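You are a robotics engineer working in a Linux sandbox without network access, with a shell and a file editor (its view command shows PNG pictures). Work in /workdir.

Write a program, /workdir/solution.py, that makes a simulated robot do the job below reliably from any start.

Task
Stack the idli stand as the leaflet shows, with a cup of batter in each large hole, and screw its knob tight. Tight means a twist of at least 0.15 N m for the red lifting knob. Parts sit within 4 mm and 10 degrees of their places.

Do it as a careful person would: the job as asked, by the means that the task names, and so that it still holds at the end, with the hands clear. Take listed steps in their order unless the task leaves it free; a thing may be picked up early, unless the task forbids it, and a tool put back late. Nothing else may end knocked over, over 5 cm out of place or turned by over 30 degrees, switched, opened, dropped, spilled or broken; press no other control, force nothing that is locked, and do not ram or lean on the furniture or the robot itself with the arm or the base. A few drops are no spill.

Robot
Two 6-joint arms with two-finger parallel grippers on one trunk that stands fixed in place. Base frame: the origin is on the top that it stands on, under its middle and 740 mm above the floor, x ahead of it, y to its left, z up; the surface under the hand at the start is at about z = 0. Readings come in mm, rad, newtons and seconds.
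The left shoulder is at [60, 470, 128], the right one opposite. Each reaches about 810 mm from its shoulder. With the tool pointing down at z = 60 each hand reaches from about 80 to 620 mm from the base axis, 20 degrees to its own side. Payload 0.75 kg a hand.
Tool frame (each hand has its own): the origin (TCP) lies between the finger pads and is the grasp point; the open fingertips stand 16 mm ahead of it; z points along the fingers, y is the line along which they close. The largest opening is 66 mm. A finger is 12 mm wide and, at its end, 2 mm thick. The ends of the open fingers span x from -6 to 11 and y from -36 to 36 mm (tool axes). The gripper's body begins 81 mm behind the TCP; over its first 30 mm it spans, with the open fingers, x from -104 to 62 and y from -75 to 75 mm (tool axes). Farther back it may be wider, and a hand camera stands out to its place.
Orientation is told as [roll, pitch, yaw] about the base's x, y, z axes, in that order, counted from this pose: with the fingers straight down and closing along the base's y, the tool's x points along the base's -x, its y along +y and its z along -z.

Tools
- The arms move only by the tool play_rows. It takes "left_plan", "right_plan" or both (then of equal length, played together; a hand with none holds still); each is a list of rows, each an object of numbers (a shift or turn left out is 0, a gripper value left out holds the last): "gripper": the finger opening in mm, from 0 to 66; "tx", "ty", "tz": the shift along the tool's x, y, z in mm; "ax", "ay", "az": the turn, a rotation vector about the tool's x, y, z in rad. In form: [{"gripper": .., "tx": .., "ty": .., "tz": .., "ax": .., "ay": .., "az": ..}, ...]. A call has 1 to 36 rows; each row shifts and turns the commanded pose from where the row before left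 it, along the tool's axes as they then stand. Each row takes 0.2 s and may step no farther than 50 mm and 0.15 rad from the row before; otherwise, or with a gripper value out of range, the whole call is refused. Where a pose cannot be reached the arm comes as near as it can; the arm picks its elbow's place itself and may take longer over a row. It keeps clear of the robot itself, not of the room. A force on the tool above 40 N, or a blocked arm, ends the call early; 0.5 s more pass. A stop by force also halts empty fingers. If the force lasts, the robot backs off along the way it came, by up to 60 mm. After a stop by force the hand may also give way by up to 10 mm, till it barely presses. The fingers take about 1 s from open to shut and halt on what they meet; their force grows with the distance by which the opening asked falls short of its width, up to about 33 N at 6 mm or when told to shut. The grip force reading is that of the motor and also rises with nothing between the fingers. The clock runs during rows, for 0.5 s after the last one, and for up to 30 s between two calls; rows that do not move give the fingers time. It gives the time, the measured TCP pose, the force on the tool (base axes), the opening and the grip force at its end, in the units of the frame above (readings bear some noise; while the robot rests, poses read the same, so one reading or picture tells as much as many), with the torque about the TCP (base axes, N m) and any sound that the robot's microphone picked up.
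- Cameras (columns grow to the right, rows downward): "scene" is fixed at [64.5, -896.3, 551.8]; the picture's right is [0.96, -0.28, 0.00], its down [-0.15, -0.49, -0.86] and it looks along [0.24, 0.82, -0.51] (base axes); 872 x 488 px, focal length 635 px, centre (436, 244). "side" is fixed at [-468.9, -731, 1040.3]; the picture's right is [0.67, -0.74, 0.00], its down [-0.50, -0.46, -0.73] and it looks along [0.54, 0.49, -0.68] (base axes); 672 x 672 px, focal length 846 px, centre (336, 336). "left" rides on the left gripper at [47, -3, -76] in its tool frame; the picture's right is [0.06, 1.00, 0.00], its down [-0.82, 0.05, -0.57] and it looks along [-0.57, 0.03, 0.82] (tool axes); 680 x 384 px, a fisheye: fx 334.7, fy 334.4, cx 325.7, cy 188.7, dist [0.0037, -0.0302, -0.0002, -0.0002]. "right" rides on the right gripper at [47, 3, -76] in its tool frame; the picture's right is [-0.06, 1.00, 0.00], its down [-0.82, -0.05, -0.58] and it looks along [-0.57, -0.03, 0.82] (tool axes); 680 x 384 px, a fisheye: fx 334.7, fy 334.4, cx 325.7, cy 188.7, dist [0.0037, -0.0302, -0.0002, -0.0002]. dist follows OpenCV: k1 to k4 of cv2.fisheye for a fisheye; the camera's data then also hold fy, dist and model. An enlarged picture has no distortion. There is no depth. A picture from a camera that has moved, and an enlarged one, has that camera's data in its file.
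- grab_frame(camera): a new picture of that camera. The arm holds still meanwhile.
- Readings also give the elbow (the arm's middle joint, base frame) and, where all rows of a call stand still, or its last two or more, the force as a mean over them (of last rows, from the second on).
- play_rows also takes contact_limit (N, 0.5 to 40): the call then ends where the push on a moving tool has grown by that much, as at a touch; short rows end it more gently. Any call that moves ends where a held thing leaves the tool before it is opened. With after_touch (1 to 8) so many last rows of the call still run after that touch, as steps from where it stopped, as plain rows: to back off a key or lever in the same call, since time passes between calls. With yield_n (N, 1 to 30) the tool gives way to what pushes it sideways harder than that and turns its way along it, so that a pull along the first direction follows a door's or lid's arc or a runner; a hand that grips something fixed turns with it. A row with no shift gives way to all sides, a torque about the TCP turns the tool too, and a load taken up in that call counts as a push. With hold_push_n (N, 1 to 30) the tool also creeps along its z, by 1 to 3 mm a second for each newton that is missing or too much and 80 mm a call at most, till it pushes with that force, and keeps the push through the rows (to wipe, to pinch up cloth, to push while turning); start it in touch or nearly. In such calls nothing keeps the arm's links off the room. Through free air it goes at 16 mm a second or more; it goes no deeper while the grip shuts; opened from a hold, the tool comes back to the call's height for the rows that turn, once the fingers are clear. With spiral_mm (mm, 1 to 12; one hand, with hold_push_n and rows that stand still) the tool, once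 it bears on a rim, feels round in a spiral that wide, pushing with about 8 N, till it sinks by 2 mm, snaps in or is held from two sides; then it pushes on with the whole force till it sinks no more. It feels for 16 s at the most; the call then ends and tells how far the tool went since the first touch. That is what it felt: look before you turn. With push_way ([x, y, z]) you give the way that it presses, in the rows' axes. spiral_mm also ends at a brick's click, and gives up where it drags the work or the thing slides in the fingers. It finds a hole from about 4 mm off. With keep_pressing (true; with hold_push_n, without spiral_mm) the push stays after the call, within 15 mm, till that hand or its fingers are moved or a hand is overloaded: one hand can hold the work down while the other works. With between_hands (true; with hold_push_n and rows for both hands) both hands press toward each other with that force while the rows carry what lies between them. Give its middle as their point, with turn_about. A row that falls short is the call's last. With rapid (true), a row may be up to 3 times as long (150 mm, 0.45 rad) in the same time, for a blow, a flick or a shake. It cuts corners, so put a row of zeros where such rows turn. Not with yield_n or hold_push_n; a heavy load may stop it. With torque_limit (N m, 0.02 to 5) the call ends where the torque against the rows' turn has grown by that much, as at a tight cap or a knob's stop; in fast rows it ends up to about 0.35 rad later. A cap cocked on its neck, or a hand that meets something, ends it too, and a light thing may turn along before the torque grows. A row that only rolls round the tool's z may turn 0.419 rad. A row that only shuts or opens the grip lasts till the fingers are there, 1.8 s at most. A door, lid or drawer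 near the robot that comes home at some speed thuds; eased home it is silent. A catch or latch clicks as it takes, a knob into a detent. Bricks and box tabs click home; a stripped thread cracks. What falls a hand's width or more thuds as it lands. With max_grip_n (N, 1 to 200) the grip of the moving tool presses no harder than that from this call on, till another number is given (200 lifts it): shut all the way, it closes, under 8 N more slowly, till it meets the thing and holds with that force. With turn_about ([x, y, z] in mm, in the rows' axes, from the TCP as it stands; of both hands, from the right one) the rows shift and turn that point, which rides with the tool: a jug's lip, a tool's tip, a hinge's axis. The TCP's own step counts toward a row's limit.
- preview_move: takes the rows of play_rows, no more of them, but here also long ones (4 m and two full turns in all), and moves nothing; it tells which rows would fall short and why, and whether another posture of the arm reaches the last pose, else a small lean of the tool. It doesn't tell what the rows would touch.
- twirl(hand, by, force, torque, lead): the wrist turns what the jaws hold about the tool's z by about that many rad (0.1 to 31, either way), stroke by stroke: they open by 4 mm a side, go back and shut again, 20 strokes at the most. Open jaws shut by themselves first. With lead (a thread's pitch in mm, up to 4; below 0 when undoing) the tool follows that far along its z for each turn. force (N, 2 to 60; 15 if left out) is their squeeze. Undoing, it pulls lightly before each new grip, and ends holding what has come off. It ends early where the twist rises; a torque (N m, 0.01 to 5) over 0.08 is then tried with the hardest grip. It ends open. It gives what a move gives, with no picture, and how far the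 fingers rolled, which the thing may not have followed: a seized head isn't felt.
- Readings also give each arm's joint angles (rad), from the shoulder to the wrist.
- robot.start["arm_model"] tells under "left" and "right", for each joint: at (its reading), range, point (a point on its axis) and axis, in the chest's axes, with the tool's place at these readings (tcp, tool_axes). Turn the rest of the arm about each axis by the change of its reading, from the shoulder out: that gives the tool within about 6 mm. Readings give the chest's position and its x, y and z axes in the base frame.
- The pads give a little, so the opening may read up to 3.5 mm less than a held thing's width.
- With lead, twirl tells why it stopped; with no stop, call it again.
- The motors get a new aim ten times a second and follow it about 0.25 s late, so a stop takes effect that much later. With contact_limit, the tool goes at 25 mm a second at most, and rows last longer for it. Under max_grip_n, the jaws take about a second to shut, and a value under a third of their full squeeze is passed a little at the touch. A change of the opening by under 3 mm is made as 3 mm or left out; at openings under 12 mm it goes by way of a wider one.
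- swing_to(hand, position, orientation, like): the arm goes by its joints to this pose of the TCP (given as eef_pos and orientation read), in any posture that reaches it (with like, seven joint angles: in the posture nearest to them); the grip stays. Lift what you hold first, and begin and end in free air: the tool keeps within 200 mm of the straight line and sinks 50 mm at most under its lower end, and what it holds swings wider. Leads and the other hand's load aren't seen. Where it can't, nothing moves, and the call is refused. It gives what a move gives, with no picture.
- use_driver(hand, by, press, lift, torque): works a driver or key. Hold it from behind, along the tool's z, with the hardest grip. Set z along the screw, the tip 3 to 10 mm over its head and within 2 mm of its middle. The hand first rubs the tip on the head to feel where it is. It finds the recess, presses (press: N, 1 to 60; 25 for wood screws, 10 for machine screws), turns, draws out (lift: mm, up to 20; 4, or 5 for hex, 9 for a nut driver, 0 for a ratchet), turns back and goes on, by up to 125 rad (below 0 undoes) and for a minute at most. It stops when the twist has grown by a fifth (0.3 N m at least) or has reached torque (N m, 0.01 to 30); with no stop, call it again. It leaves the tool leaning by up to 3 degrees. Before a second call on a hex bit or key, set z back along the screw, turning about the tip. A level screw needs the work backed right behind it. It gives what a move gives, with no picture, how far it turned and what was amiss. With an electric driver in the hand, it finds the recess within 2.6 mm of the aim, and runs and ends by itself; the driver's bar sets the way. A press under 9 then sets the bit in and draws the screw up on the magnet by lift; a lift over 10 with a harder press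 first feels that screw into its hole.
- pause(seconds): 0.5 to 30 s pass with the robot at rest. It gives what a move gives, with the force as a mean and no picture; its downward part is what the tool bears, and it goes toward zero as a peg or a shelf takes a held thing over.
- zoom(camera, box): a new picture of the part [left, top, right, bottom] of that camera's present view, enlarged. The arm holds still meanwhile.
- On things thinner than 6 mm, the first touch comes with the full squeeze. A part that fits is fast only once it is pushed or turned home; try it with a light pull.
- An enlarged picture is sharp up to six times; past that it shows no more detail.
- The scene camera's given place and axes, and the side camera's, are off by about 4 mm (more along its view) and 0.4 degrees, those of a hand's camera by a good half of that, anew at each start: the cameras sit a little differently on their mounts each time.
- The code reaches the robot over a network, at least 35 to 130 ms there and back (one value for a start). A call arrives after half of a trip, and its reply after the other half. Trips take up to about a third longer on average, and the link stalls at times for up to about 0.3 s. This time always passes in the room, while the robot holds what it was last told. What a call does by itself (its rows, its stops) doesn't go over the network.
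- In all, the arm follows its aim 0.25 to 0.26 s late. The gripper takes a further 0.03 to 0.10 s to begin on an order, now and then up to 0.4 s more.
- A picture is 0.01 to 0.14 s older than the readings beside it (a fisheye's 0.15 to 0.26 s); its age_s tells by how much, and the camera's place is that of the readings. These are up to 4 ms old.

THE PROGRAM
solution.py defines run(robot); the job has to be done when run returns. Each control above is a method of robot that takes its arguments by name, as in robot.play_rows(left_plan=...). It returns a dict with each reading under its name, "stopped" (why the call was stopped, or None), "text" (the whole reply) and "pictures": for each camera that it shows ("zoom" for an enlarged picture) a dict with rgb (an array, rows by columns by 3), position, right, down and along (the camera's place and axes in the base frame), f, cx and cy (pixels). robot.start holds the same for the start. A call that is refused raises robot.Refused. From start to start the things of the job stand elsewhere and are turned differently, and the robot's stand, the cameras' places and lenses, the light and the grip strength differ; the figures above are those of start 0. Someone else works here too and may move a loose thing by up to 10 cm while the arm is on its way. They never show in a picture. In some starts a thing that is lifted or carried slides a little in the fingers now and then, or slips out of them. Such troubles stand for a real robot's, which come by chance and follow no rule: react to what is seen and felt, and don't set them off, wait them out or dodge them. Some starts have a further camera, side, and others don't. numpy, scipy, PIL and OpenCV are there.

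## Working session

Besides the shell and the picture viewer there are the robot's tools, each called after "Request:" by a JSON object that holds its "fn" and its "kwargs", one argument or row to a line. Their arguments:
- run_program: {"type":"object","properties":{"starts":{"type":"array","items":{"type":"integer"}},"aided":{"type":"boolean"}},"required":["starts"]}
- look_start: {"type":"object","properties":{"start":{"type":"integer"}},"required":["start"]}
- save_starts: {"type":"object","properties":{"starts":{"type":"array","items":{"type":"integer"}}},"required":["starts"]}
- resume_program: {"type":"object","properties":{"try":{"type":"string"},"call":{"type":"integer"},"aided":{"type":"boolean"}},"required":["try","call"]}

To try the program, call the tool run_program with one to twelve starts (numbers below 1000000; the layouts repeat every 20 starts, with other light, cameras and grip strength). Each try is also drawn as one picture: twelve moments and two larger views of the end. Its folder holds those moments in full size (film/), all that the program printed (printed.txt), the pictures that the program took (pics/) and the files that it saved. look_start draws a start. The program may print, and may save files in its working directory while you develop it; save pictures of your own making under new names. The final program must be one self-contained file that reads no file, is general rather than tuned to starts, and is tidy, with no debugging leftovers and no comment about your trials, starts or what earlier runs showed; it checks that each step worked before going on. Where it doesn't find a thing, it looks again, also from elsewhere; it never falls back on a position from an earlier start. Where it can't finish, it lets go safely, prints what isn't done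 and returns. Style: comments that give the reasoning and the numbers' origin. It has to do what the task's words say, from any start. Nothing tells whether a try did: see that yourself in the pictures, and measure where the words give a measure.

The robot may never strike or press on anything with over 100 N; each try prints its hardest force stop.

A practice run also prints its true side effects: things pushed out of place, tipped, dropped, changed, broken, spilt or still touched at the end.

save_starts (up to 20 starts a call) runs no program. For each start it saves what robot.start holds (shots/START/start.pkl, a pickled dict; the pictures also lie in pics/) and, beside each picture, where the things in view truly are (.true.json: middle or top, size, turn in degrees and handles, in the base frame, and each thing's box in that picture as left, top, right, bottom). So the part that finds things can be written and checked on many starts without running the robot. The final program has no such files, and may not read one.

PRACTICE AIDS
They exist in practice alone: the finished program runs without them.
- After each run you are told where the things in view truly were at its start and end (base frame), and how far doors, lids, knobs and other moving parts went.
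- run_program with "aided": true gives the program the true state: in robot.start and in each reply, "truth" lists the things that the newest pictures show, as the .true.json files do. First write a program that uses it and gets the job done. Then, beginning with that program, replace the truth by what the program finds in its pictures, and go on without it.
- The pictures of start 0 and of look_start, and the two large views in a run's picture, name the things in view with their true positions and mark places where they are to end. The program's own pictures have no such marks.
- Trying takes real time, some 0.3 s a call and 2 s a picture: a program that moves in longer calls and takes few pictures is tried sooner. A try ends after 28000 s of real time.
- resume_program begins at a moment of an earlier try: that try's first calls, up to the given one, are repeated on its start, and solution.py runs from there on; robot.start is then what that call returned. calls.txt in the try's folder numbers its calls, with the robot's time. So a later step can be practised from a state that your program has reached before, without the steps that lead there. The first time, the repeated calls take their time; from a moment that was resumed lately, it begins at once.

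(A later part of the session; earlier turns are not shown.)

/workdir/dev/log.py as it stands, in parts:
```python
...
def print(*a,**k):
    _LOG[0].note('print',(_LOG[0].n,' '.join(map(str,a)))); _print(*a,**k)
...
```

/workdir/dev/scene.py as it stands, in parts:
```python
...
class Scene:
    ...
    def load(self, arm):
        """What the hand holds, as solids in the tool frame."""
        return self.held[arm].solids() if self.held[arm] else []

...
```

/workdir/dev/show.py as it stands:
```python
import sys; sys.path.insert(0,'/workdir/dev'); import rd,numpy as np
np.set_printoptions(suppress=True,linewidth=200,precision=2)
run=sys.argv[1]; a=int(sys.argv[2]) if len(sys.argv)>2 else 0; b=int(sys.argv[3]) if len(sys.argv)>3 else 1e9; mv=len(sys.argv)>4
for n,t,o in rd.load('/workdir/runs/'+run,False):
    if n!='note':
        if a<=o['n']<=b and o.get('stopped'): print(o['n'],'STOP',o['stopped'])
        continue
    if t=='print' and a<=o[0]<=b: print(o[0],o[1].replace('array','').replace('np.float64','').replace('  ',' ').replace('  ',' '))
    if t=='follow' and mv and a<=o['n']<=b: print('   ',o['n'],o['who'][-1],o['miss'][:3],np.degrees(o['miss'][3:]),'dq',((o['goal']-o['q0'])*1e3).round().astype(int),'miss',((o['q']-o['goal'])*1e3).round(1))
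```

Request:
{"fn": "run_program", "kwargs": {
  "starts": [1,2,4,13,14,19]
}}

```text
start 1: the program ran to its end; ended at 2052 s after 988 calls; force stops 0; side effects: none; picture: runs/015_start1/film.png
truly, at the start (base frame, mm): idli stand base middle [384.0, 9.0, 82.0], turned -92.0 degrees; idli cup middle [249.0, 474.0, 19.0], turned -93.0 degrees; idli cup middle [245.0, 382.0, 19.0], turned -93.0 degrees; idli cup middle [240.0, 290.0, 19.0], turned -93.0 degrees; idli cup middle [236.0, 198.0, 19.0], turned -93.0 degrees; black spacer middle [242.0, -150.0, 18.0], turned -89.0 degrees; holed idli plate middle [415.0, -207.0, 13.0], turned -89.0 degrees; idli cup middle [354.0, 469.0, 19.0], turned -93.0 degrees; idli cup middle [349.0, 377.0, 19.0], turned -93.0 degrees; idli cup middle [345.0, 286.0, 19.0], turned -93.0 degrees; idli cup middle [341.0, 194.0, 19.0], turned -93.0 degrees; black spacer middle [242.0, -205.0, 18.0], turned -89.0 degrees; holed idli plate middle [282.0, -396.0, 13.0], turned -89.0 degrees; idli cup middle [459.0, 465.0, 19.0], turned -93.0 degrees; idli cup middle [454.0, 373.0, 19.0], turned -93.0 degrees; idli cup middle [450.0, 281.0, 19.0], turned -93.0 degrees
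truly, at the end (base frame, mm): idli stand base middle [216.0, -9.0, 82.0], turned -74.0 degrees; idli cup middle [191.0, -55.0, 109.0], turned 52.0 degrees; idli cup middle [239.0, 35.0, 65.0], turned 108.0 degrees; idli cup middle [171.0, 15.0, 22.0], turned 37.0 degrees; idli cup middle [260.0, -34.0, 22.0], turned 120.0 degrees; black spacer middle [216.0, -10.0, 51.0], turned 71.0 degrees; holed idli plate middle [216.0, -10.0, 73.0], turned 17.0 degrees; idli cup middle [240.0, 34.0, 109.0], turned -72.0 degrees; idli cup middle [171.0, 13.0, 65.0], turned -12.0 degrees; idli cup middle [261.0, -33.0, 65.0], turned -80.0 degrees; idli cup middle [191.0, -54.0, 22.0], turned 92.0 degrees; black spacer middle [216.0, -10.0, 95.0], turned 37.0 degrees; holed idli plate middle [216.0, -10.0, 117.0], turned -74.0 degrees; idli cup middle [171.0, 14.0, 109.0], turned 65.0 degrees; idli cup middle [260.0, -34.0, 109.0], turned 61.0 degrees; idli cup middle [192.0, -54.0, 65.0], turned 70.0 degrees
Setback at cup 4 of tier 1: stopped in row 9 (left hand): the held thing left the tool; the commanded pose is now the measured one
Setback at cup 4 of tier 1: the cup is not in its place
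Setback at cup 1 of tier 3: the cup was no longer where it had been seen
Setback at cup 4 of tier 3: the cup was no longer where it had been seen
Setback at cup 4 of tier 3: the cup was no longer where it had been seen
Setback at cup 4 of tier 3: the cup was no longer where it had been seen
Setback at cup 4 of tier 3: the cup was no longer where it had been seen
Setback at cup 4 of tier 3: the cup was no longer where it had been seen
Setback at setting the knob on: the knob does not go onto the stud
Done: the stand is stacked and its knob is tight.

start 2: the program ran to its end; ended at 360 s after 193 calls; force stops 0; side effects: none; picture: runs/015_start2/film.png
truly, at the start (base frame, mm): idli stand base middle [407.0, 6.0, 82.0], turned -96.0 degrees; idli cup middle [250.0, 470.0, 19.0], turned -93.0 degrees; idli cup middle [245.0, 378.0, 19.0], turned -93.0 degrees; idli cup middle [240.0, 286.0, 19.0], turned -93.0 degrees; idli cup middle [235.0, 194.0, 19.0], turned -93.0 degrees; black spacer middle [239.0, -167.0, 18.0], turned -88.0 degrees; holed idli plate middle [414.0, -221.0, 13.0], turned -88.0 degrees; idli cup middle [355.0, 464.0, 19.0], turned -93.0 degrees; idli cup middle [350.0, 373.0, 19.0], turned -93.0 degrees; idli cup middle [345.0, 281.0, 19.0], turned -93.0 degrees; idli cup middle [340.0, 189.0, 19.0], turned -93.0 degrees; black spacer middle [241.0, -222.0, 18.0], turned -88.0 degrees; holed idli plate middle [284.0, -412.0, 13.0], turned -88.0 degrees; idli cup middle [460.0, 459.0, 19.0], turned -93.0 degrees; idli cup middle [455.0, 367.0, 19.0], turned -93.0 degrees; idli cup middle [450.0, 275.0, 19.0], turned -93.0 degrees
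truly, at the end (base frame, mm): idli stand base middle [219.0, 8.0, 82.0], turned -76.0 degrees; idli cup middle [250.0, 470.0, 19.0], turned -93.0 degrees; idli cup middle [245.0, 378.0, 19.0], turned -93.0 degrees; idli cup middle [240.0, 286.0, 19.0], turned -93.0 degrees; idli cup middle [262.0, -17.0, 22.0], turned 129.0 degrees; black spacer middle [239.0, -167.0, 18.0], turned -88.0 degrees; holed idli plate middle [414.0, -221.0, 13.0], turned -88.0 degrees; idli cup middle [355.0, 464.0, 19.0], turned -93.0 degrees; idli cup middle [350.0, 373.0, 19.0], turned -93.0 degrees; idli cup middle [345.0, 281.0, 19.0], turned -93.0 degrees; idli cup middle [192.0, -35.0, 22.0], turned 99.0 degrees; black spacer middle [241.0, -222.0, 18.0], turned -88.0 degrees; holed idli plate middle [284.0, -412.0, 13.0], turned -88.0 degrees; idli cup middle [460.0, 459.0, 19.0], turned -93.0 degrees; idli cup middle [455.0, 367.0, 19.0], turned -93.0 degrees; idli cup middle [450.0, 275.0, 19.0], turned -93.0 degrees
Setback at cup 3 of tier 1: a move of the left hand was refused: row 1 steps farther than a row can; nothing moved
Setback at cup 3 of tier 1: a move of the left hand was refused: row 1 steps farther than a row can; nothing moved
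Setback at cup 3 of tier 1: a move of the left hand was refused: row 1 steps farther than a row can; nothing moved
Setback at cup 3 of tier 1: a move of the left hand was refused: row 1 steps farther than a row can; nothing moved
Setback at cup 3 of tier 1: a move of the left hand was refused: row 1 steps farther than a row can; nothing moved
Setback at cup 3 of tier 1: a move of the left hand was refused: row 1 steps farther than a row can; nothing moved
Setback at cup 3 of tier 1: a move of the left hand was refused: row 1 steps farther than a row can; nothing moved
Setback at cup 3 of tier 1: a move of the left hand was refused: row 1 steps farther than a row can; nothing moved
Not done: cup 3 of tier 1 and all that follows, as it failed 8 times.
Setback at withdrawing: a move of the left hand was refused: row 1 steps farther than a row can; nothing moved
Setback at withdrawing: a move of the left hand was refused: row 1 steps farther than a row can; nothing moved
Setback at withdrawing: a move of the left hand was refused: row 1 steps farther than a row can; nothing moved
Setback at withdrawing: a move of the left hand was refused: row 1 steps farther than a row can; nothing moved
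Setback at withdrawing: a move of the left hand was refused: row 1 steps farther than a row can; nothing moved
Setback at withdrawing: a move of the left hand was refused: row 1 steps farther than a row can; nothing moved
Setback at withdrawing: a move of the left hand was refused: row 1 steps farther than a row can; nothing moved
Setback at withdrawing: a move of the left hand was refused: row 1 steps farther than a row can; nothing moved
Not done: the left hand could not withdraw.

start 4: the program ran to its end; ended at 1114 s after 514 calls; force stops 0; side effects: none; picture: runs/015_start4/film.png
truly, at the start (base frame, mm): idli stand base middle [372.0, 42.0, 82.0], turned -91.0 degrees; idli cup middle [242.0, 501.0, 19.0], turned -90.0 degrees; idli cup middle [242.0, 409.0, 19.0], turned -90.0 degrees; idli cup middle [243.0, 317.0, 19.0], turned -90.0 degrees; idli cup middle [244.0, 225.0, 19.0], turned -90.0 degrees; black spacer middle [253.0, -124.0, 18.0], turned -93.0 degrees; holed idli plate middle [423.0, -192.0, 13.0], turned -93.0 degrees; idli cup middle [347.0, 502.0, 19.0], turned -90.0 degrees; idli cup middle [347.0, 410.0, 19.0], turned -90.0 degrees; idli cup middle [348.0, 318.0, 19.0], turned -90.0 degrees; idli cup middle [349.0, 226.0, 19.0], turned -90.0 degrees; black spacer middle [251.0, -179.0, 18.0], turned -93.0 degrees; holed idli plate middle [279.0, -372.0, 13.0], turned -93.0 degrees; idli cup middle [452.0, 503.0, 19.0], turned -90.0 degrees; idli cup middle [452.0, 411.0, 19.0], turned -90.0 degrees; idli cup middle [453.0, 319.0, 19.0], turned -90.0 degrees
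truly, at the end (base frame, mm): idli stand base middle [224.0, 14.0, 82.0], turned -71.0 degrees; idli cup middle [241.0, 501.0, 19.0], turned -90.0 degrees; idli cup middle [242.0, 409.0, 19.0], turned -90.0 degrees; idli cup middle [247.0, 58.0, 22.0], turned 138.0 degrees; idli cup middle [269.0, -9.0, 22.0], turned 125.0 degrees; black spacer middle [224.0, 14.0, 52.0], turned -102.0 degrees; holed idli plate middle [224.0, 14.0, 74.0], turned -161.0 degrees; idli cup middle [346.0, 502.0, 19.0], turned -90.0 degrees; idli cup middle [347.0, 410.0, 19.0], turned -90.0 degrees; idli cup middle [269.0, -8.0, 62.0], turned -72.0 degrees; idli cup middle [202.0, -31.0, 22.0], turned 102.0 degrees; black spacer middle [251.0, -179.0, 18.0], turned -93.0 degrees; holed idli plate middle [279.0, -372.0, 13.0], turned -93.0 degrees; idli cup middle [451.0, 503.0, 19.0], turned -90.0 degrees; idli cup middle [452.0, 411.0, 19.0], turned -90.0 degrees; idli cup middle [451.0, 319.0, 19.0], turned -94.0 degrees
Setback at cup 4 of tier 1: the cup was no longer where it had been seen
Setback at cup 4 of tier 1: the cup was no longer where it had been seen
Setback at cup 1 of tier 2: the cup is not in its place
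Setback at cup 1 of tier 2: the cup does not go into its hole
Setback at cup 1 of tier 2: the cup does not go into its hole
Setback at cup 1 of tier 2: the cup does not go into its hole
Setback at cup 1 of tier 2: the cup does not go into its hole
Setback at cup 1 of tier 2: the cup does not go into its hole
Setback at cup 1 of tier 2: the cup does not go into its hole
Setback at cup 1 of tier 2: the cup does not go into its hole
Not done: cup 1 of tier 2 and all that follows, as it failed 8 times.

start 13: the program ran to its end; ended at 1828 s after 851 calls; force stops 0; side effects: none; picture: runs/015_start13/film.png
truly, at the start (base frame, mm): idli stand base middle [394.0, -52.0, 82.0], turned -84.0 degrees; idli cup middle [241.0, 401.0, 19.0], turned -87.0 degrees; idli cup middle [247.0, 309.0, 19.0], turned -87.0 degrees; idli cup middle [252.0, 218.0, 19.0], turned -87.0 degrees; idli cup middle [257.0, 126.0, 19.0], turned -87.0 degrees; black spacer middle [242.0, -222.0, 18.0], turned -87.0 degrees; holed idli plate middle [418.0, -273.0, 13.0], turned -87.0 degrees; idli cup middle [346.0, 407.0, 19.0], turned -87.0 degrees; idli cup middle [351.0, 315.0, 19.0], turned -87.0 degrees; idli cup middle [357.0, 223.0, 19.0], turned -87.0 degrees; idli cup middle [362.0, 132.0, 19.0], turned -87.0 degrees; black spacer middle [245.0, -277.0, 18.0], turned -87.0 degrees; holed idli plate middle [292.0, -467.0, 13.0], turned -87.0 degrees; idli cup middle [451.0, 413.0, 19.0], turned -87.0 degrees; idli cup middle [456.0, 321.0, 19.0], turned -87.0 degrees; idli cup middle [461.0, 229.0, 19.0], turned -87.0 degrees
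truly, at the end (base frame, mm): idli stand base middle [204.0, -21.0, 82.0], turned -74.0 degrees; idli cup middle [247.0, -45.0, 109.0], turned 59.0 degrees; idli cup middle [179.0, -66.0, 65.0], turned 112.0 degrees; idli cup middle [159.0, 3.0, 22.0], turned 39.0 degrees; idli cup middle [178.0, -65.0, 22.0], turned -58.0 degrees; black spacer middle [204.0, -21.0, 52.0], turned 66.0 degrees; holed idli plate middle [204.0, -21.0, 74.0], turned 16.0 degrees; idli cup middle [159.0, 3.0, 109.0], turned 174.0 degrees; idli cup middle [230.0, 24.0, 66.0], turned -141.0 degrees; idli cup middle [228.0, 23.0, 22.0], turned 165.0 degrees; idli cup middle [248.0, -46.0, 22.0], turned 93.0 degrees; black spacer middle [203.0, -21.0, 95.0], turned 56.0 degrees; holed idli plate middle [203.0, -21.0, 117.0], turned -164.0 degrees; idli cup middle [228.0, 21.0, 115.0], turned -96.0 degrees; idli cup middle [179.0, -66.0, 109.0], turned 82.0 degrees; idli cup middle [249.0, -45.0, 66.0], turned 24.0 degrees
Setback at cup 3 of tier 2: the cup was no longer where it had been seen
Setback at cup 3 of tier 2: the fingers do not get down to the cup
Setback at cup 3 of tier 2: the cup does not go into its hole
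Setback at cup 4 of tier 3: the fingers do not get down to the cup
Setback at cup 4 of tier 3: the cup was no longer where it had been seen
Setback at the washer: the washer does not slide down the post
Setback at the washer: the washer does not slide down the post
Setback at the washer: stopped in row 10 (right hand): the held thing left the tool; the commanded pose is now the measured one
Setback at the washer: the washer is not in its place
Setback at the washer: the washer was no longer where it had been seen
Setback at the washer: the washer was no longer where it had been seen
Setback at the washer: the washer was no longer where it had been seen
Setback at the washer: the washer was no longer where it had been seen
Not done: the washer and all that follows, as it failed 8 times.

start 14: the program ran to its end; ended at 1502 s after 662 calls; force stops 0; side effects: none; picture: runs/015_start14/film.png
truly, at the start (base frame, mm): idli stand base middle [407.0, -50.0, 82.0], turned -97.0 degrees; idli cup middle [249.0, 400.0, 19.0], turned -90.0 degrees; idli cup middle [250.0, 308.0, 19.0], turned -90.0 degrees; idli cup middle [250.0, 216.0, 19.0], turned -90.0 degrees; idli cup middle [251.0, 124.0, 19.0], turned -90.0 degrees; black spacer middle [254.0, -208.0, 18.0], turned -93.0 degrees; holed idli plate middle [423.0, -278.0, 13.0], turned -93.0 degrees; idli cup middle [354.0, 401.0, 19.0], turned -90.0 degrees; idli cup middle [355.0, 309.0, 19.0], turned -90.0 degrees; idli cup middle [355.0, 217.0, 19.0], turned -90.0 degrees; idli cup middle [356.0, 125.0, 19.0], turned -90.0 degrees; black spacer middle [251.0, -263.0, 18.0], turned -93.0 degrees; holed idli plate middle [277.0, -456.0, 13.0], turned -93.0 degrees; idli cup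 middle [459.0, 402.0, 19.0], turned -90.0 degrees; idli cup middle [460.0, 310.0, 19.0], turned -90.0 degrees; idli cup middle [460.0, 218.0, 19.0], turned -90.0 degrees
truly, at the end (base frame, mm): idli stand base middle [204.0, -29.0, 82.0], turned -81.0 degrees; idli cup middle [244.0, -58.0, 109.0], turned 48.0 degrees; idli cup middle [173.0, -69.0, 65.0], turned 173.0 degrees; idli cup middle [233.0, 13.0, 22.0], turned 140.0 degrees; idli cup middle [244.0, -58.0, 22.0], turned 115.0 degrees; black spacer middle [204.0, -29.0, 95.0], turned 103.0 degrees; holed idli plate middle [204.0, -29.0, 73.0], turned -171.0 degrees; idli cup middle [173.0, -69.0, 109.0], turned 170.0 degrees; idli cup middle [161.0, 1.0, 65.0], turned -5.0 degrees; idli cup middle [162.0, 2.0, 22.0], turned 20.0 degrees; idli cup middle [174.0, -69.0, 22.0], turned 86.0 degrees; black spacer middle [204.0, -28.0, 51.0], turned -24.0 degrees; holed idli plate middle [203.0, -28.0, 117.0], turned -171.0 degrees; idli cup middle [233.0, 13.0, 109.0], turned -71.0 degrees; idli cup middle [162.0, 2.0, 109.0], turned 97.0 degrees; idli cup middle [233.0, 13.0, 65.0], turned 134.0 degrees
Setback at spacer 1: the spacer was no longer where it had been seen
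Setback at the washer: the washer does not slide down the post
Setback at setting the knob on: the knob does not go onto the stud
Done: the stand is stacked and its knob is tight.

start 19: the program ran to its end; ended at 1722 s after 812 calls; force stops 0; side effects: none; picture: runs/015_start19/film.png
truly, at the start (base frame, mm): idli stand base middle [382.0, 50.0, 82.0], turned -90.0 degrees; idli cup middle [236.0, 490.0, 19.0], turned -89.0 degrees; idli cup middle [238.0, 398.0, 19.0], turned -89.0 degrees; idli cup middle [240.0, 306.0, 19.0], turned -89.0 degrees; idli cup middle [242.0, 214.0, 19.0], turned -89.0 degrees; black spacer middle [233.0, -131.0, 18.0], turned -85.0 degrees; holed idli plate middle [411.0, -175.0, 13.0], turned -85.0 degrees; idli cup middle [341.0, 493.0, 19.0], turned -89.0 degrees; idli cup middle [343.0, 401.0, 19.0], turned -89.0 degrees; idli cup middle [345.0, 309.0, 19.0], turned -89.0 degrees; idli cup middle [347.0, 217.0, 19.0], turned -89.0 degrees; black spacer middle [238.0, -186.0, 18.0], turned -85.0 degrees; holed idli plate middle [292.0, -374.0, 13.0], turned -85.0 degrees; idli cup middle [446.0, 495.0, 19.0], turned -89.0 degrees; idli cup middle [448.0, 403.0, 19.0], turned -89.0 degrees; idli cup middle [450.0, 311.0, 19.0], turned -89.0 degrees
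truly, at the end (base frame, mm): idli stand base middle [223.0, 8.0, 82.0], turned -72.0 degrees; idli cup middle [247.0, 55.0, 109.0], turned -22.0 degrees; idli cup middle [268.0, -15.0, 66.0], turned 59.0 degrees; idli cup middle [246.0, 53.0, 22.0], turned 144.0 degrees; idli cup middle [267.0, -15.0, 22.0], turned 121.0 degrees; holed idli plate middle [223.0, 9.0, 74.0], turned -72.0 degrees; idli cup middle [269.0, -14.0, 109.0], turned 98.0 degrees; idli cup middle [177.0, 31.0, 66.0], turned 39.0 degrees; idli cup middle [178.0, 31.0, 22.0], turned 89.0 degrees; idli cup middle [200.0, -36.0, 22.0], turned 91.0 degrees; black spacer middle [223.0, 8.0, 95.0], turned 31.0 degrees; holed idli plate middle [223.0, 8.0, 117.0], turned -72.0 degrees; idli cup middle [178.0, 32.0, 110.0], turned -94.0 degrees; idli cup middle [245.0, 54.0, 65.0], turned -167.0 degrees; idli cup middle [200.0, -37.0, 66.0], turned 45.0 degrees; idli cup middle [200.0, -36.0, 110.0], turned 81.0 degrees
Setback at cup 4 of tier 1: the cup was no longer where it had been seen
Setback at the plate of tier 2: the plate does not slide down the post
Setback at spacer 2: the spacer does not slide down the post
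Setback at the plate of tier 3: the plate does not slide down the post
Setback at cup 1 of tier 3: the cup was no longer where it had been seen
Setback at the washer: the washer does not slide down the post
Setback at the washer: the washer does not slide down the post
Setback at setting the knob on: the knob does not go onto the stud
Setback at setting the knob on: the knob is not in its place
Not done: setting the knob on and all that follows, as no knob is left to be found.
```

```bash
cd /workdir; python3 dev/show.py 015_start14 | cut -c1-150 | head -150
```

```text
50 groups cup [(6, 350, 215), (5, 454, 215), (5, 350, 398), (4, 452, 121), (4, 455, 399), (4, 350, 121), (3, 244, 216), (3, 244, 307), (2, 244, 121), 
50 groups spacer [(3, 236, -320), (3, 240, -266), (3, 244, -209)]
50 groups washer [(5, 437, -435)]
50 groups knob [(6, 432, -510)]
52 stand ((0.88), (0.73), ([-0.297, -0.172, -0.002]))
52 spot [195. -30. 24.] 88.849 91.049
52 stand grip 82.375 20.0
54 stand ((0.9), (0.4), ([0.895, 0.812, 0.01 ]))
60 stand in hand ((0.9), (0.36), ([-2.49, -0.28, 0.43, -0.02, 0.01, 0.01]))
68 stand ((0.9), (0.77), ([-0.443, 1.991, -0.002]))
68 stand set [-0.888 1.054 0.  0.  0.  0.002]
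70 circle ((0.83), (0.61), 0.0)
73 circle ((0.89), (0.58), (0.8))
75 circle ((0.84), (0.56), (0.5))
77 circle ((0.87), (0.65), (0.7))
80 circle ((0.89), (0.68), (0.5))
83 circle ((0.86), (0.52), (0.6))
86 circle ((0.77), (0.56), (0.7))
88 circle ((0.87), (0.68), (0.7))
91 circle ((0.84), (0.64), (0.4))
95 circle ((0.91), (0.61), (1.1))
98 circle ((0.86), (0.58), (1.3))
100 circle ((0.93), (0.77), (0.7))
103 circle ((0.83), (0.69), (0.8))
106 circle ((0.9), (0.65), (0.6))
109 circle ((0.88), (0.6), (1.1))
111 circle ((0.85), (0.68), (0.9))
111 CUP [-36.06 -36.06] -29.0 12.0
113 cup seen ((0.79), (0.79), ([-0.7, 0.1, -0. ]))
115 reached [-0.624 -0.797 0.386]
117 gap 56.0 15.9 [-0.795 -1.038 -0.201]
122 held 0 56.0 ((0.43), (0.32), ([-0.7, 1.3, -0.4, 0. , 0. , 0. ]))
122 held 4 56.0 ((0.61), (0.46), ([-1.3, 2.1, -2.8, 0. , 0. , 0. ]))
122 held 8 56.0 ((0.47), (0.35), ([-1.6, 1.3, -3. , 0. , -0. , 0. ]))
122 stand ((0.8), (0.28), ([-0.054, 0.203, 0.001]))
124 down [ 2.615 -0.835 3.488]
128 stand ((0.76), (0.32), ([ 0.411, 0.121, -0. ]))
128 seated ((0.72), (0.72), ([ 0.4, 0.3, -0.8, -0. , 0. , 0. ]), np.True_)
128 CUP [-36.06 36.06] -18.0 -168.0
130 cup seen ((0.97), (0.97), ([ 0.6, 1. , -0. ]))
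133 reached [-0.339 -1.228 0.026]
135 gap 56.0 12.4 [-0.437 -1.226 -0.374]
142 held 0 56.0 ((0.89), (0.67), ([-0.3, -0.1, -0.4, -0. , -0. , -0. ]))
142 stand ((0.73), (0.18), ([-0.248, -0.519, 0. ]))
144 down [ 0.38 -0.356 3.016]
148 stand ((0.7), (0.2), ([-0.06 , 0.066, -0.003]))
148 seated ((0.83), (0.83), ([ 0.2, 0.5, 0.2, -0. , -0. , -0. ]), np.True_)
148 CUP [ 36.06 -36.06] -29.0 66.0
153 cup seen ((0.81), (0.81), ([-0.3, 0.8, -0. ]))
155 reached [-0.133 0.017 0.089]
157 gap 56.0 13.0 [-0.411 0.611 -1.795]
162 held 0 56.0 ((0.68), (0.5), ([-0.1, 0.6, 1.5, -0. , -0. , 0. ]))
162 stand ((0.77), (0.19), ([-0.354, 0.886, 0.007]))
164 down [ 0.313 -0.071 2.373]
168 stand ((0.69), (0.21), ([ 0.308, -0.238, -0.002]))
168 seated ((0.73), (0.73), ([-0.2, 0.1, -0.6, -0. , 0. , 0. ]), np.True_)
168 CUP [36.06 36.06] -0.0 180.0
170 cup seen ((0.84), (0.84), ([-0.9, 1. , -0. ]))
172 reached [ 1.173 -0.933 0.237]
174 gap 57.0 12.7 [ 0.255 -0.99 -0.838]
179 held 0 57.0 ((0.84), (0.66), ([ 0.6, -0.4, -0.4, 0. , -0. , -0. ]))
179 stand ((0.8), (0.09), ([ 0.513, -0.512, -0.001]))
181 down [-0.432 -0.824 2.426]
185 stand ((0.74), (0.1), ([0.017, 0.03 , 0.002]))
185 seated ((0.84), (0.84), ([-0.9, 0.8, 0.1, 0. , 0. , 0. ]), np.True_)
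188 THREAD spacer -156.0
190 spacer seen ((0.0), (0.0), ([-0.4, 0.4, -0. ]))
196 search spacer [ 242.999 -211.092 31.05 ] [([ 277.76798756, -282.89263159, 31.  ])]
196 Setback at spacer 1: the spacer was no longer where it had been seen
198 THREAD spacer -156.0
200 spacer seen ((0.89), (0.89), ([-0.7, 0.6, -0. ]))
202 reached [ 0.111 -0.083 -0.114]
204 gap 18.5 19.2 [-1.067 -1.878 -1.03 ]
208 held 0 18.5 ((0.51), (0.35), ([-0.5, -0.1, -1.2, -0.5, -3.8, 0. ]))
208 held 4 18.5 ((0.85), (0.61), ([ 2.9, -1.7, -1.6, 0.4, -0.5, -0. ]))
209 post ((0.82), (0.82), ([ 0.375, -1.084, 0.001]))
211 over [-0.053 -0.076 0.025] -161.442
212 stage 184.0 [0.113 0.883 0.086]
213 stage 172.0 [ 1.505 -0.297 -1.404]
214 stage 91.0 [0.644 0.138 0.992]
218 stand ((0.63), (0.37), ([-0.052, 1.527, 0.002]))
218 seated ((0.91), (0.54), ([ 0.9, -0.3, -2.5, 0.2, -0.1, 0. ]), np.True_)
218 THREAD plate -156.0
221 plate seen ((0.96), (0.57), ([-0.3, -0. , -0.4]))
223 reached [-0.834 0.474 0.324]
225 gap 18.2 32.7 [-1.332 0.818 -1.315]
230 held 0 18.2 ((0.87), (0.23), ([ 1.1, 1.2, 0. , -0.7, -0.4, 0.4]))
231 post ((0.81), (0.81), ([ 0.335, -0.826, 0.004]))
233 over [-0.285 -0.545 -0.653] -157.12
234 stage 160.0 [ 0.442 -0.833 0.014]
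235 stage 148.0 [ 1.244 -0.398 0.014]
236 stage 78.0 [ 0.83 -0.843 0.866]
240 seated ((0.8), (0.62), ([-0.6, -0.5, 1.9, 1.8, -1.4, -0.7]), True)
242 CUP [-36.06 -36.06] -29.0 18.0
244 cup seen ((0.65), (0.65), ([ 0.8, 0.3, -0. ]))
248 reached [ 1.06 -1.486 1.508]
250 gap 56.5 12.4 [-0.183 -0.289 -2.356]
254 held 0 56.5 ((0.73), (0.55), ([ 0.1, 1.3, -0.9, -0. , 0. , -0. ]))
254 stand ((0.76), (0.26), ([-1.304, 0.775, -0.003]))
256 down [-0.1 -0.043 1.269]
260 stand ((0.41), (0.16), ([-0.26 , 0.374, -0.008]))
260 seated ((0.69), (0.69), ([ 0.4, 0.4, -3.5, 0. , 0. , -0. ]), np.True_)
263 stand ((0.68), (0.29), ([-0.486, 0.28 , 0.015]))
263 seated ((0.77), (0.77), ([ 1.4, -2.1, -3.2, 0. , 0. , -0. ]), np.True_)
263 CUP [-36.06 36.06] -29.0 -168.0
266 cup seen ((0.93), (0.93), ([-0.2, 1.3, -0. ]))
268 reached [-0.372 0.379 -0.216]
270 gap 56.2 12.3 [-0.265 0.516 -0.607]
275 held 0 56.2 ((0.73), (0.54), ([ 0.3, -0.9, 2.2, -0. , -0. , -0. ]))
275 stand ((0.53), (0.16), ([ 0.905, 1.626, -0.024]))
281 stand ((0.67), (0.51), ([ 0.603, -0.991, -0.01 ]))
287 held 0 56.2 ((0.73), (0.54), ([-0.1, -0. , 0. , 0. , -0. , -0. ]))
287 stand ((0.59), (0.18), ([ 0.321, 2.027, -0.013]))
289 down [-0.212 -0.397 2.011]
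293 stand ((0.54), (0.2), ([ 0.359, 0.453, -0.014]))
293 seated ((0.95), (0.95), ([ 0.3, -0.8, -1.9, 0. , -0. , -0. ]), np.True_)
293 CUP [ 36.06 -36.06] -29.0 66.0
297 cup seen ((0.61), (0.61), ([-0.6, 0.3, -0. ]))
300 reached [0.053 1.123 0.055]
302 gap 56.0 12.4 [-0.555 1.143 -0.939]
307 held 0 56.0 ((0.76), (0.57), ([-0. , -0.5, -0.7, -0. , 0. , -0. ]))
307 stand ((0.68), (0.17), ([-0.649, -0.29 , 0.011]))
309 down [-0.021 -0.3 1.631]
313 stand ((0.53), (0.15), ([-0.52 , 0.179, 0.024]))
313 seated ((0.69), (0.69), ([ 0.2, 0.4, -0.3, -0. , 0. , -0. ]), np.True_)
313 CUP [36.06 36.06] -18.0 150.0
315 cup seen ((0.9), (0.9), ([-0.6, 2.1, -0. ]))
318 reached [0.404 1.19 0.648]
320 gap 57.2 16.9 [-1.079 0.633 -0.578]
325 held 0 57.2 ((0.45), (0.35), ([-0.2, -1.8, 1.8, 0. , -0. , -0. ]))
325 held 4 57.2 ((0.49), (0.39), ([ 0.2, -1.8, 1.8, 0. , -0. , -0. ]))
325 held 8 57.2 ((0.39), (0.31), ([ 2. , -2. , -5.3, -0. , 0. , 0. ]))
325 stand ((0.66), (0.15), ([ 0.69 , -0.483, 0.027]))
328 down [-0.412 -0.378 0.895]
332 stand ((0.62), (0.15), ([ 0.086, -0.04 , 0. ]))
332 seated ((0.72), (0.72), ([-0.7, -0.2, -0. , -0. , 0. , -0. ]), np.True_)
335 THREAD spacer 156.0
337 spacer seen ((0.92), (0.92), ([-0. , 0.4, -0. ]))
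339 reached [-0.559 -0.776 0.708]
341 gap 19.0 18.9 [-1.122 -1.215 -0.676]
346 held 0 19.0 ((0.8), (0.59), ([-0. , 0.7, -2.1, 0.1, -0.1, -0. ]))
347 post ((0.76), (0.76), ([ 0.779, -1.505, -0.034]))
349 over [-0.319 -0.559 0.095] -156.163
350 stage 184.0 [-0.009 -0.205 -0.424]
351 stage 172.0 [ 1.223 -0.463 -0.845]
352 stage 110.0 [0.908 0.282 2.285]
356 stand ((0.68), (0.35), ([-0.997, 0.216, 0.001]))
356 seated ((0.93), (0.55), ([ 1.9, -0.2, -2.7, 0.8, -0.3, -0. ]), np.False_)
358 stand ((0.8), (0.42), ([0.077, 0.074, 0.001]))
358 seated ((0.98), (0.54), ([ 1.1, 0.5, -2.3, 3.1, -0.1, 0. ]), np.False_)
```

View /workdir/runs/015_start14/film.png

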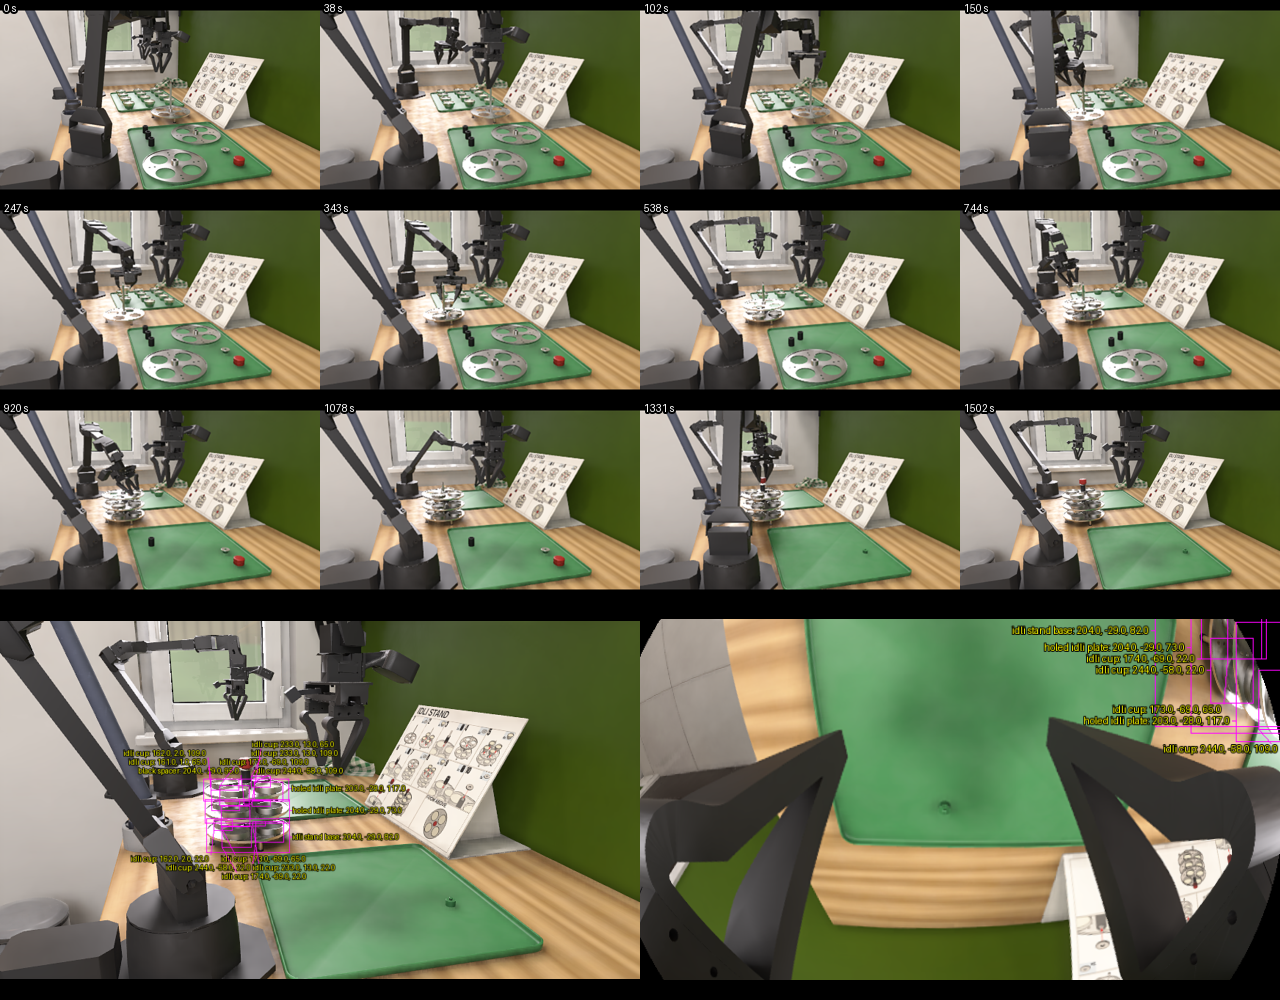

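```bash
cd /workdir && python3 dev/show.py 015_start14 500 | cut -c1-170 | grep -v -E "^[0-9]+ (reached|CUP)" | tail -62; echo; python3 dev/show.py 015_start4 300 400| cut -c1-150 | head -30
```

```text
501 over [0.074 0.595 0.044] 162.174
502 stage 184.0 [ 0.63 -0.13 1.289]
503 stage 172.0 [1.27 0.051 0.871]
504 stage 154.0 [ 1.353 -0.168 1.13 ]
508 stand ((0.6), (0.27), ([-0.368, 0.04 , -0.015]))
508 seated ((0.91), (0.69), ([ 0.8, -0.5, -2. , 1.4, -0.1, 0. ]), np.False_)
510 stand ((0.81), (0.41), ([ 0.238, 0.389, -0.006]))
510 seated ((0.97), (0.64), ([ 0.8, 0.5, -3.4, 1.2, 0.2, -0. ]), np.False_)
512 stand ((0.63), (0.33), ([-0.116, 0.195, 0.013]))
512 seated ((0.88), (0.68), ([ 0.3, -0.3, -3.5, 1.3, 1.9, 0. ]), np.True_)
512 THREAD washer -0.0
514 washer seen ((0.97), (0.97), ([-0.3, 0.2, -0. ]))
518 gap 23.5 18.9 [-1.289 0.806 -1.154]
523 held 0 23.5 ((0.83), (0.55), ([ 2.1, -1.5, 0. , -0. , 0. , -0. ]))
524 post ((0.65), (0.65), ([ 0.34 , -0.474, 0.003]))
526 over [-0.159 0.7 1.418] 156.181
527 stage 159.0 [-0.411 0.282 6.976]
527 Setback at the washer: the washer does not slide down the post
530 THREAD washer -0.0
532 held 0 23.5 ((0.74), (0.48), ([ 0. , 0.1, 0. , -0. , -0. , -0. ]))
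533 post ((0.68), (0.68), ([ 0.007, -0.103, -0.001]))
536 over [0.168 0.327 1.176] 156.386
537 stage 159.0 [ 1.018 -0.23 -2.43 ]
538 stage 156.0 [ 1.065 -0.372 -0.092]
542 stand ((0.65), (0.26), ([-1.068, 1.131, 0.001]))
542 seated ((0.74), (0.39), ([-0.1, -0.8, 0. , -0. , 0. , 0. ]), True)
545 knob seen ((0.8), (0.8), ([-0.8, -0.5, 0. ]))
549 gap 28.5 22.3 [-0.182 1.075 0.356]
554 held 0 28.5 ((0.67), (0.41), ([ 2.3, 1.4, 0.9, 0.6, -0.6, 0. ]))
555 post ((0.8), (0.44), ([ 0.854, -1.523, 0.035]))
558 pressed [ 3.636 -4.399 1.495] None [-0.3, 1.9, 7.5]
562 pressed [0.963 2.386 1.399] None [-2.4, 11.0, 9.4]
562 Setback at setting the knob on: the knob does not go onto the stud
568 held 0 28.5 ((0.78), (0.48), ([ 0.2, 0.2, -0.2, 0.2, 0.2, 0. ]))
569 post ((0.84), (0.45), ([ 0.73 , 0.321, -0.035]))
572 pressed [ 2.435 -4.763 1.288] None [0.1, 1.8, 8.8]
578 pressed [ 1.876 2.555 -1.936] None [2.5, -0.5, 6.0]
581 first stroke [-0.304 3.605 -3.943] None [-0.17, 0.07, 0.13]
584 stand ((0.59), (0.2), ([-1.824, 1.712, -0.036]))
584 seated ((0.77), (0.77), ([ 0.9, 0.2, 2.4, -0.4, 1.3, -0. ]), np.True_)
586 knob ((0.81), ([195.3, -28.1, 183. ])) [-3.632 -1.35 -4.222]
591 stroke True 2.368 [0.09, 0.0, 0.1] [-0.4, -0.5, 0.7] 28.5
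595 knob ((0.89), ([194.9, -28. , 181.8])) [ 0.842 -0.691 -3.738]
600 stroke True 2.365 [0.15, -0.06, 0.11] [0.9, -0.7, -0.2] 28.5
604 knob ((0.78), ([195.7, -31.1, 182. ])) [-1.659 -1.75 -0.196]
609 stroke True 2.368 [-0.17, 0.11, 0.07] [0.9, 4.0, 6.6] 28.5
613 knob ((0.8), ([195.1, -31.3, 180.4])) [ 0.826 -0.436 -2.119]
616 stroke True 2.371 [0.12, 0.06, 0.12] [0.0, -3.5, -0.5] 28.5
620 knob ((0.81), ([195.8, -30.9, 180.2])) [ 1.089 0.116 -1.582]
623 stroke True 2.368 [0.06, 0.03, 0.09] [-0.9, -2.1, -0.1] 28.5
627 knob ((0.8), ([195.8, -31.2, 179.7])) [ 0.054 -1.599 -2.291]
630 stroke True 2.372 [-0.19, 0.14, 0.11] [-0.1, -0.2, 1.1] 28.5
634 knob ((0.81), ([195.6, -31.7, 178.9])) [ 0.817 -1.353 -2.187]
637 stroke True 2.366 [-0.09, 0.05, 0.14] [0.2, 1.8, 0.6] 28.5
641 knob ((0.84), ([195.5, -31.8, 178. ])) [ 0.351 -1.026 -1.445]
644 STOP stopped in row 3 (right hand): the torque grew by the amount asked; the commanded pose is now the measured one
644 stroke False -2.142 [-0.23, -0.05, -0.27] [0.3, 3.1, 3.1] 28.5
657 twists 0.11 [0. 0.16 0.17 0.18 0.2 0.18 0.2 0.19 0.23 0.23 0.25 0.27] -1.934 [0.3, 0.6, 10.3]
659 Done: the stand is stacked and its knob is tight.

302 THREAD spacer 180.0
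304 spacer seen ((0.93), (0.93), ([ 0.3, -1.2, -0. ]))
306 reached [-0.12 0.319 -0.195]
308 gap 18.6 18.1 [-1.642 -0.616 -1.491]
311 held 0 18.6 ((0.8), (0.59), ([-0.2, -1. , -1.9, 0.2, 0.3, -0. ]))
312 post ((0.67), (0.67), ([-0.031, -0.406, -0.052]))
316 over [-0.034 0.204 1.819] -65.573
317 stage 184.0 [ 0.078 0.647 -0.585]
318 stage 172.0 [0.512 0.674 0.421]
319 stage 91.0 [0.618 0.762 0.572]
323 stand ((0.65), (0.4), ([-0.73 , 0.375, 0.016]))
323 seated ((0.68), (0.4), ([ 0.3, 1.5, -1.6, 1.7, 1.2, -0. ]), np.True_)
323 THREAD plate 180.0
325 plate seen ((0.93), (0.62), ([ 0.3, -1.2, -0.4]))
329 reached [ 0.107 0.818 -0.787]
331 gap 18.2 32.0 [ 0.112 0.692 -1.196]
336 held 0 18.2 ((0.89), (0.32), ([-0.9, -1.2, -0.1, -0.7, -0.7, -0. ]))
337 post ((0.7), (0.7), ([ 0.74 , -0.743, -0.019]))
341 over [-0.128 0.529 0.264] -177.215
342 stage 160.0 [ 0.079 -0.008 -0.652]
343 stage 148.0 [-0.508 -1.954 -3.264]
344 stage 78.0 [ 0.036 -1.063 -1.394]
348 seated ((0.81), (0.66), ([-0. , 1.6, -0.7, -0.8, -0.1, -0.1]), True)
350 CUP [-36.06 -36.06] -29.0 18.0
352 cup seen ((0.95), (0.95), ([ 1.2, 0.1, -0. ]))
354 reached [ 1.394 -1.575 0.299]
356 gap 57.3 15.0 [ 1.066 -1.779 -0.176]
360 held 0 57.3 ((0.74), (0.57), ([-0. , -1. , -1.4, -0. , 0. , -0. ]))
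360 stand ((0.83), (0.29), ([-0.128, -0.044, 0.001]))
362 down [-0.013 0.216 1.599]
```

```bash
cd /workdir && python3 dev/show.py 015_start2 170 200 m | cut -c1-190 | head -24; python3 - <<'E'
import sys; sys.path.insert(0,'dev'); import rd,numpy as np
np.set_printoptions(suppress=True,linewidth=200,precision=3)
L=rd.load('runs/015_start2',False)
F=[o for n,t,o in L if n=='note' and t=='follow']
for o in F[-19:-14]: print(o['n'],o['q0'],o['goal'],o['aim'],o['who'])
E
```

```text
    171 line_to [-107.84 -386.22  -98.69] [  39.3     8.22 -151.62] dq [-1354  -985   693   461    59  1322] miss [ 1353.5   984.5  -692.9  -461.3   -59.1 -1321.6]
171 Setback at withdrawing: a move of the left hand was refused: row 1 steps farther than a row can; nothing moved
    173 line_to [-107.84 -386.23  -98.5 ] [  39.3     8.22 -151.62] dq [-1354  -984   693   461    59  1322] miss [ 1353.5   984.4  -693.3  -461.3   -58.6 -1321.9]
173 Setback at withdrawing: a move of the left hand was refused: row 1 steps farther than a row can; nothing moved
    175 line_to [-107.94 -386.14  -98.39] [  39.28    8.26 -151.52] dq [-1354  -985   694   461    57  1320] miss [ 1353.6   984.6  -694.1  -460.9   -57.1 -1320.4]
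175 Setback at withdrawing: a move of the left hand was refused: row 1 steps farther than a row can; nothing moved
    177 line_to [-107.86 -386.15  -98.27] [  39.12    8.22 -151.55] dq [-1353  -984   694   459    58  1321] miss [ 1352.7   983.9  -694.   -459.3   -57.9 -1321.4]
177 Setback at withdrawing: a move of the left hand was refused: row 1 steps farther than a row can; nothing moved
177 Not done: the left hand could not withdraw.
146 [ 1.522  0.805  1.024 -0.537  1.506 -1.14 ] [ 1.522  0.775  0.979 -0.536  1.573 -1.174] [ 1.53   0.731  0.971 -0.538  1.571 -1.181] ['<lambda>', 'place', 'put_cup', 'line_to']
148 [ 1.523  0.774  0.982 -0.539  1.572 -1.177] [ 1.523  0.752  0.92  -0.541  1.646 -1.215] [ 1.53   0.709  0.911 -0.543  1.644 -1.22 ] ['put_cup', 'fetch', 'travel', 'line_to']
149 [ 1.524  0.749  0.923 -0.539  1.641 -1.218] [ 1.676  0.223  1.588 -0.505  1.588 -1.018] [ 1.682  0.192  1.592 -0.506  1.59  -1.011] ['put_cup', 'fetch', 'travel', 'line_to']
149 [ 1.612  0.435  1.346 -0.522  1.587 -1.089] [ 1.23  -0.143  2.43  -0.69   0.978 -1.125] [ 1.682  0.192  1.592 -0.506  1.59  -1.011] ['put_cup', 'fetch', 'travel', 'line_to']
151 [ 1.612  0.433  1.348 -0.522  1.586 -1.089] [ 1.23  -0.143  2.43  -0.69   0.978 -1.125] [ 1.682  0.192  1.592 -0.506  1.59  -1.011] ['put_cup', 'fetch', 'travel', 'line_to']
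```

```bash
cd /workdir && python3 - <<'E'
import sys; sys.path.insert(0,'dev'); import rd,numpy as np,re
np.set_printoptions(suppress=True,linewidth=200,precision=1)
L=rd.load('runs/015_start2',False)
for n,t,o in L:
    if n!='note' and o['n'] in(148,149): print(o['n'],len(t.get('left_plan',[])),o['stopped'],'\n',o['text'][:420] if o['n']==149 else '', [k for k in o if k not in L[0][2]],o['left_eef_pos'],o['left_elbow'])
    if n!='note' and o['n']==149: print(o['text'][-500:])
for n,t,o in L:
    if n=='note' and t=='follow' and o['n']==149: print(o['tool'][:3,3],o['miss'][:3]); break
# any other unusual reply keys in all runs
import collections,glob
C=collections.Counter()
for r in glob.glob('runs/015_*'):
    for n,t,o in rd.load(r,False):
        if n in('play_rows','swing_to'):
            for l in o['text'].split('\n'):
                k=re.sub(r'[-\d.]+','#',l)[:90]
                if not re.match(r'(left|right)_|clock|chest',k): C[k]+=1
for k,v in C.most_common(30): print(v,k)
E
```

```text
148 4 None 
  ['left_mean force', 'right_mean force', "left joints allow a turn about the tool's z of"] [185.9, -40.0, 107.9] [71.0, 222.0, 307.0]
149 12 None 
 clock: 326.2
left_eef_pos: [141.6, 31.6, 143.9]
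left_orientation: [0.035, 0.564, -2.742]
left_contact_force: [0.2, -7.2, 0.1]
left_moment: [0.06, -0.05, -0.03]
left_finger_gap: 65.9
left_grasp_force: 0.1
left_joint angles: [1.613, 0.435, 0.0, 1.346, -0.522, 1.587, -1.089]
left_elbow: [53.0, 289.9, 374.9]
left hand out of reach, approached as far as the arm can: row 6 (row 6: the arm would meet the robot's body; short ['left hand out of reach, approached as far as the arm can', "left joints allow a turn about the tool's z of"] [141.6, 31.6, 143.9] [53.0, 289.9, 374.9]
's body; short by 17.0 mm and 0.0 rad)
right_eef_pos: [239.7, -421.0, 240.9]
right_orientation: [0.052, 0.07, -0.024]
right_contact_force: [0.0, 0.4, 0.4]
right_moment: [0.0, -0.02, 0.03]
right_finger_gap: 65.9
right_grasp_force: 0.0
right_joint angles: [0.194, -0.536, 0.0, 2.028, 0.068, 1.707, 0.227]
right_elbow: [-40.0, -490.0, 416.0]
left joints allow a turn about the tool's z of: [0.0, -4.014]
chest position: [-0.1, -0.1, 128.1]
chest axes: [[1.0, 0.0, 0.0], [0.0, 1.0, 0.0], [0.0, 0.0, 1.0]]
[143.4  35.  139.8] [ 25.7 -59.5 -23.4]
1585 left joints allow a turn about the tool's z of: [#, #]
1244 right joints allow a turn about the tool's z of: [#, #]
6 the right tool went since the first touch: [#, #, #]
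3 left hand out of reach, approached as far as the arm can: row # (row #: the arm would meet
2 stopped in row # (right hand): the torque grew by the amount asked; the commanded pose is 
1 stopped in row # (right hand): the held thing left the tool; the commanded pose is now the
1 stopped in row # (left hand): the held thing left the tool; the commanded pose is now the 
1 stopped in row # (right hand): it sank and bears again, or is held from two sides; the com
```

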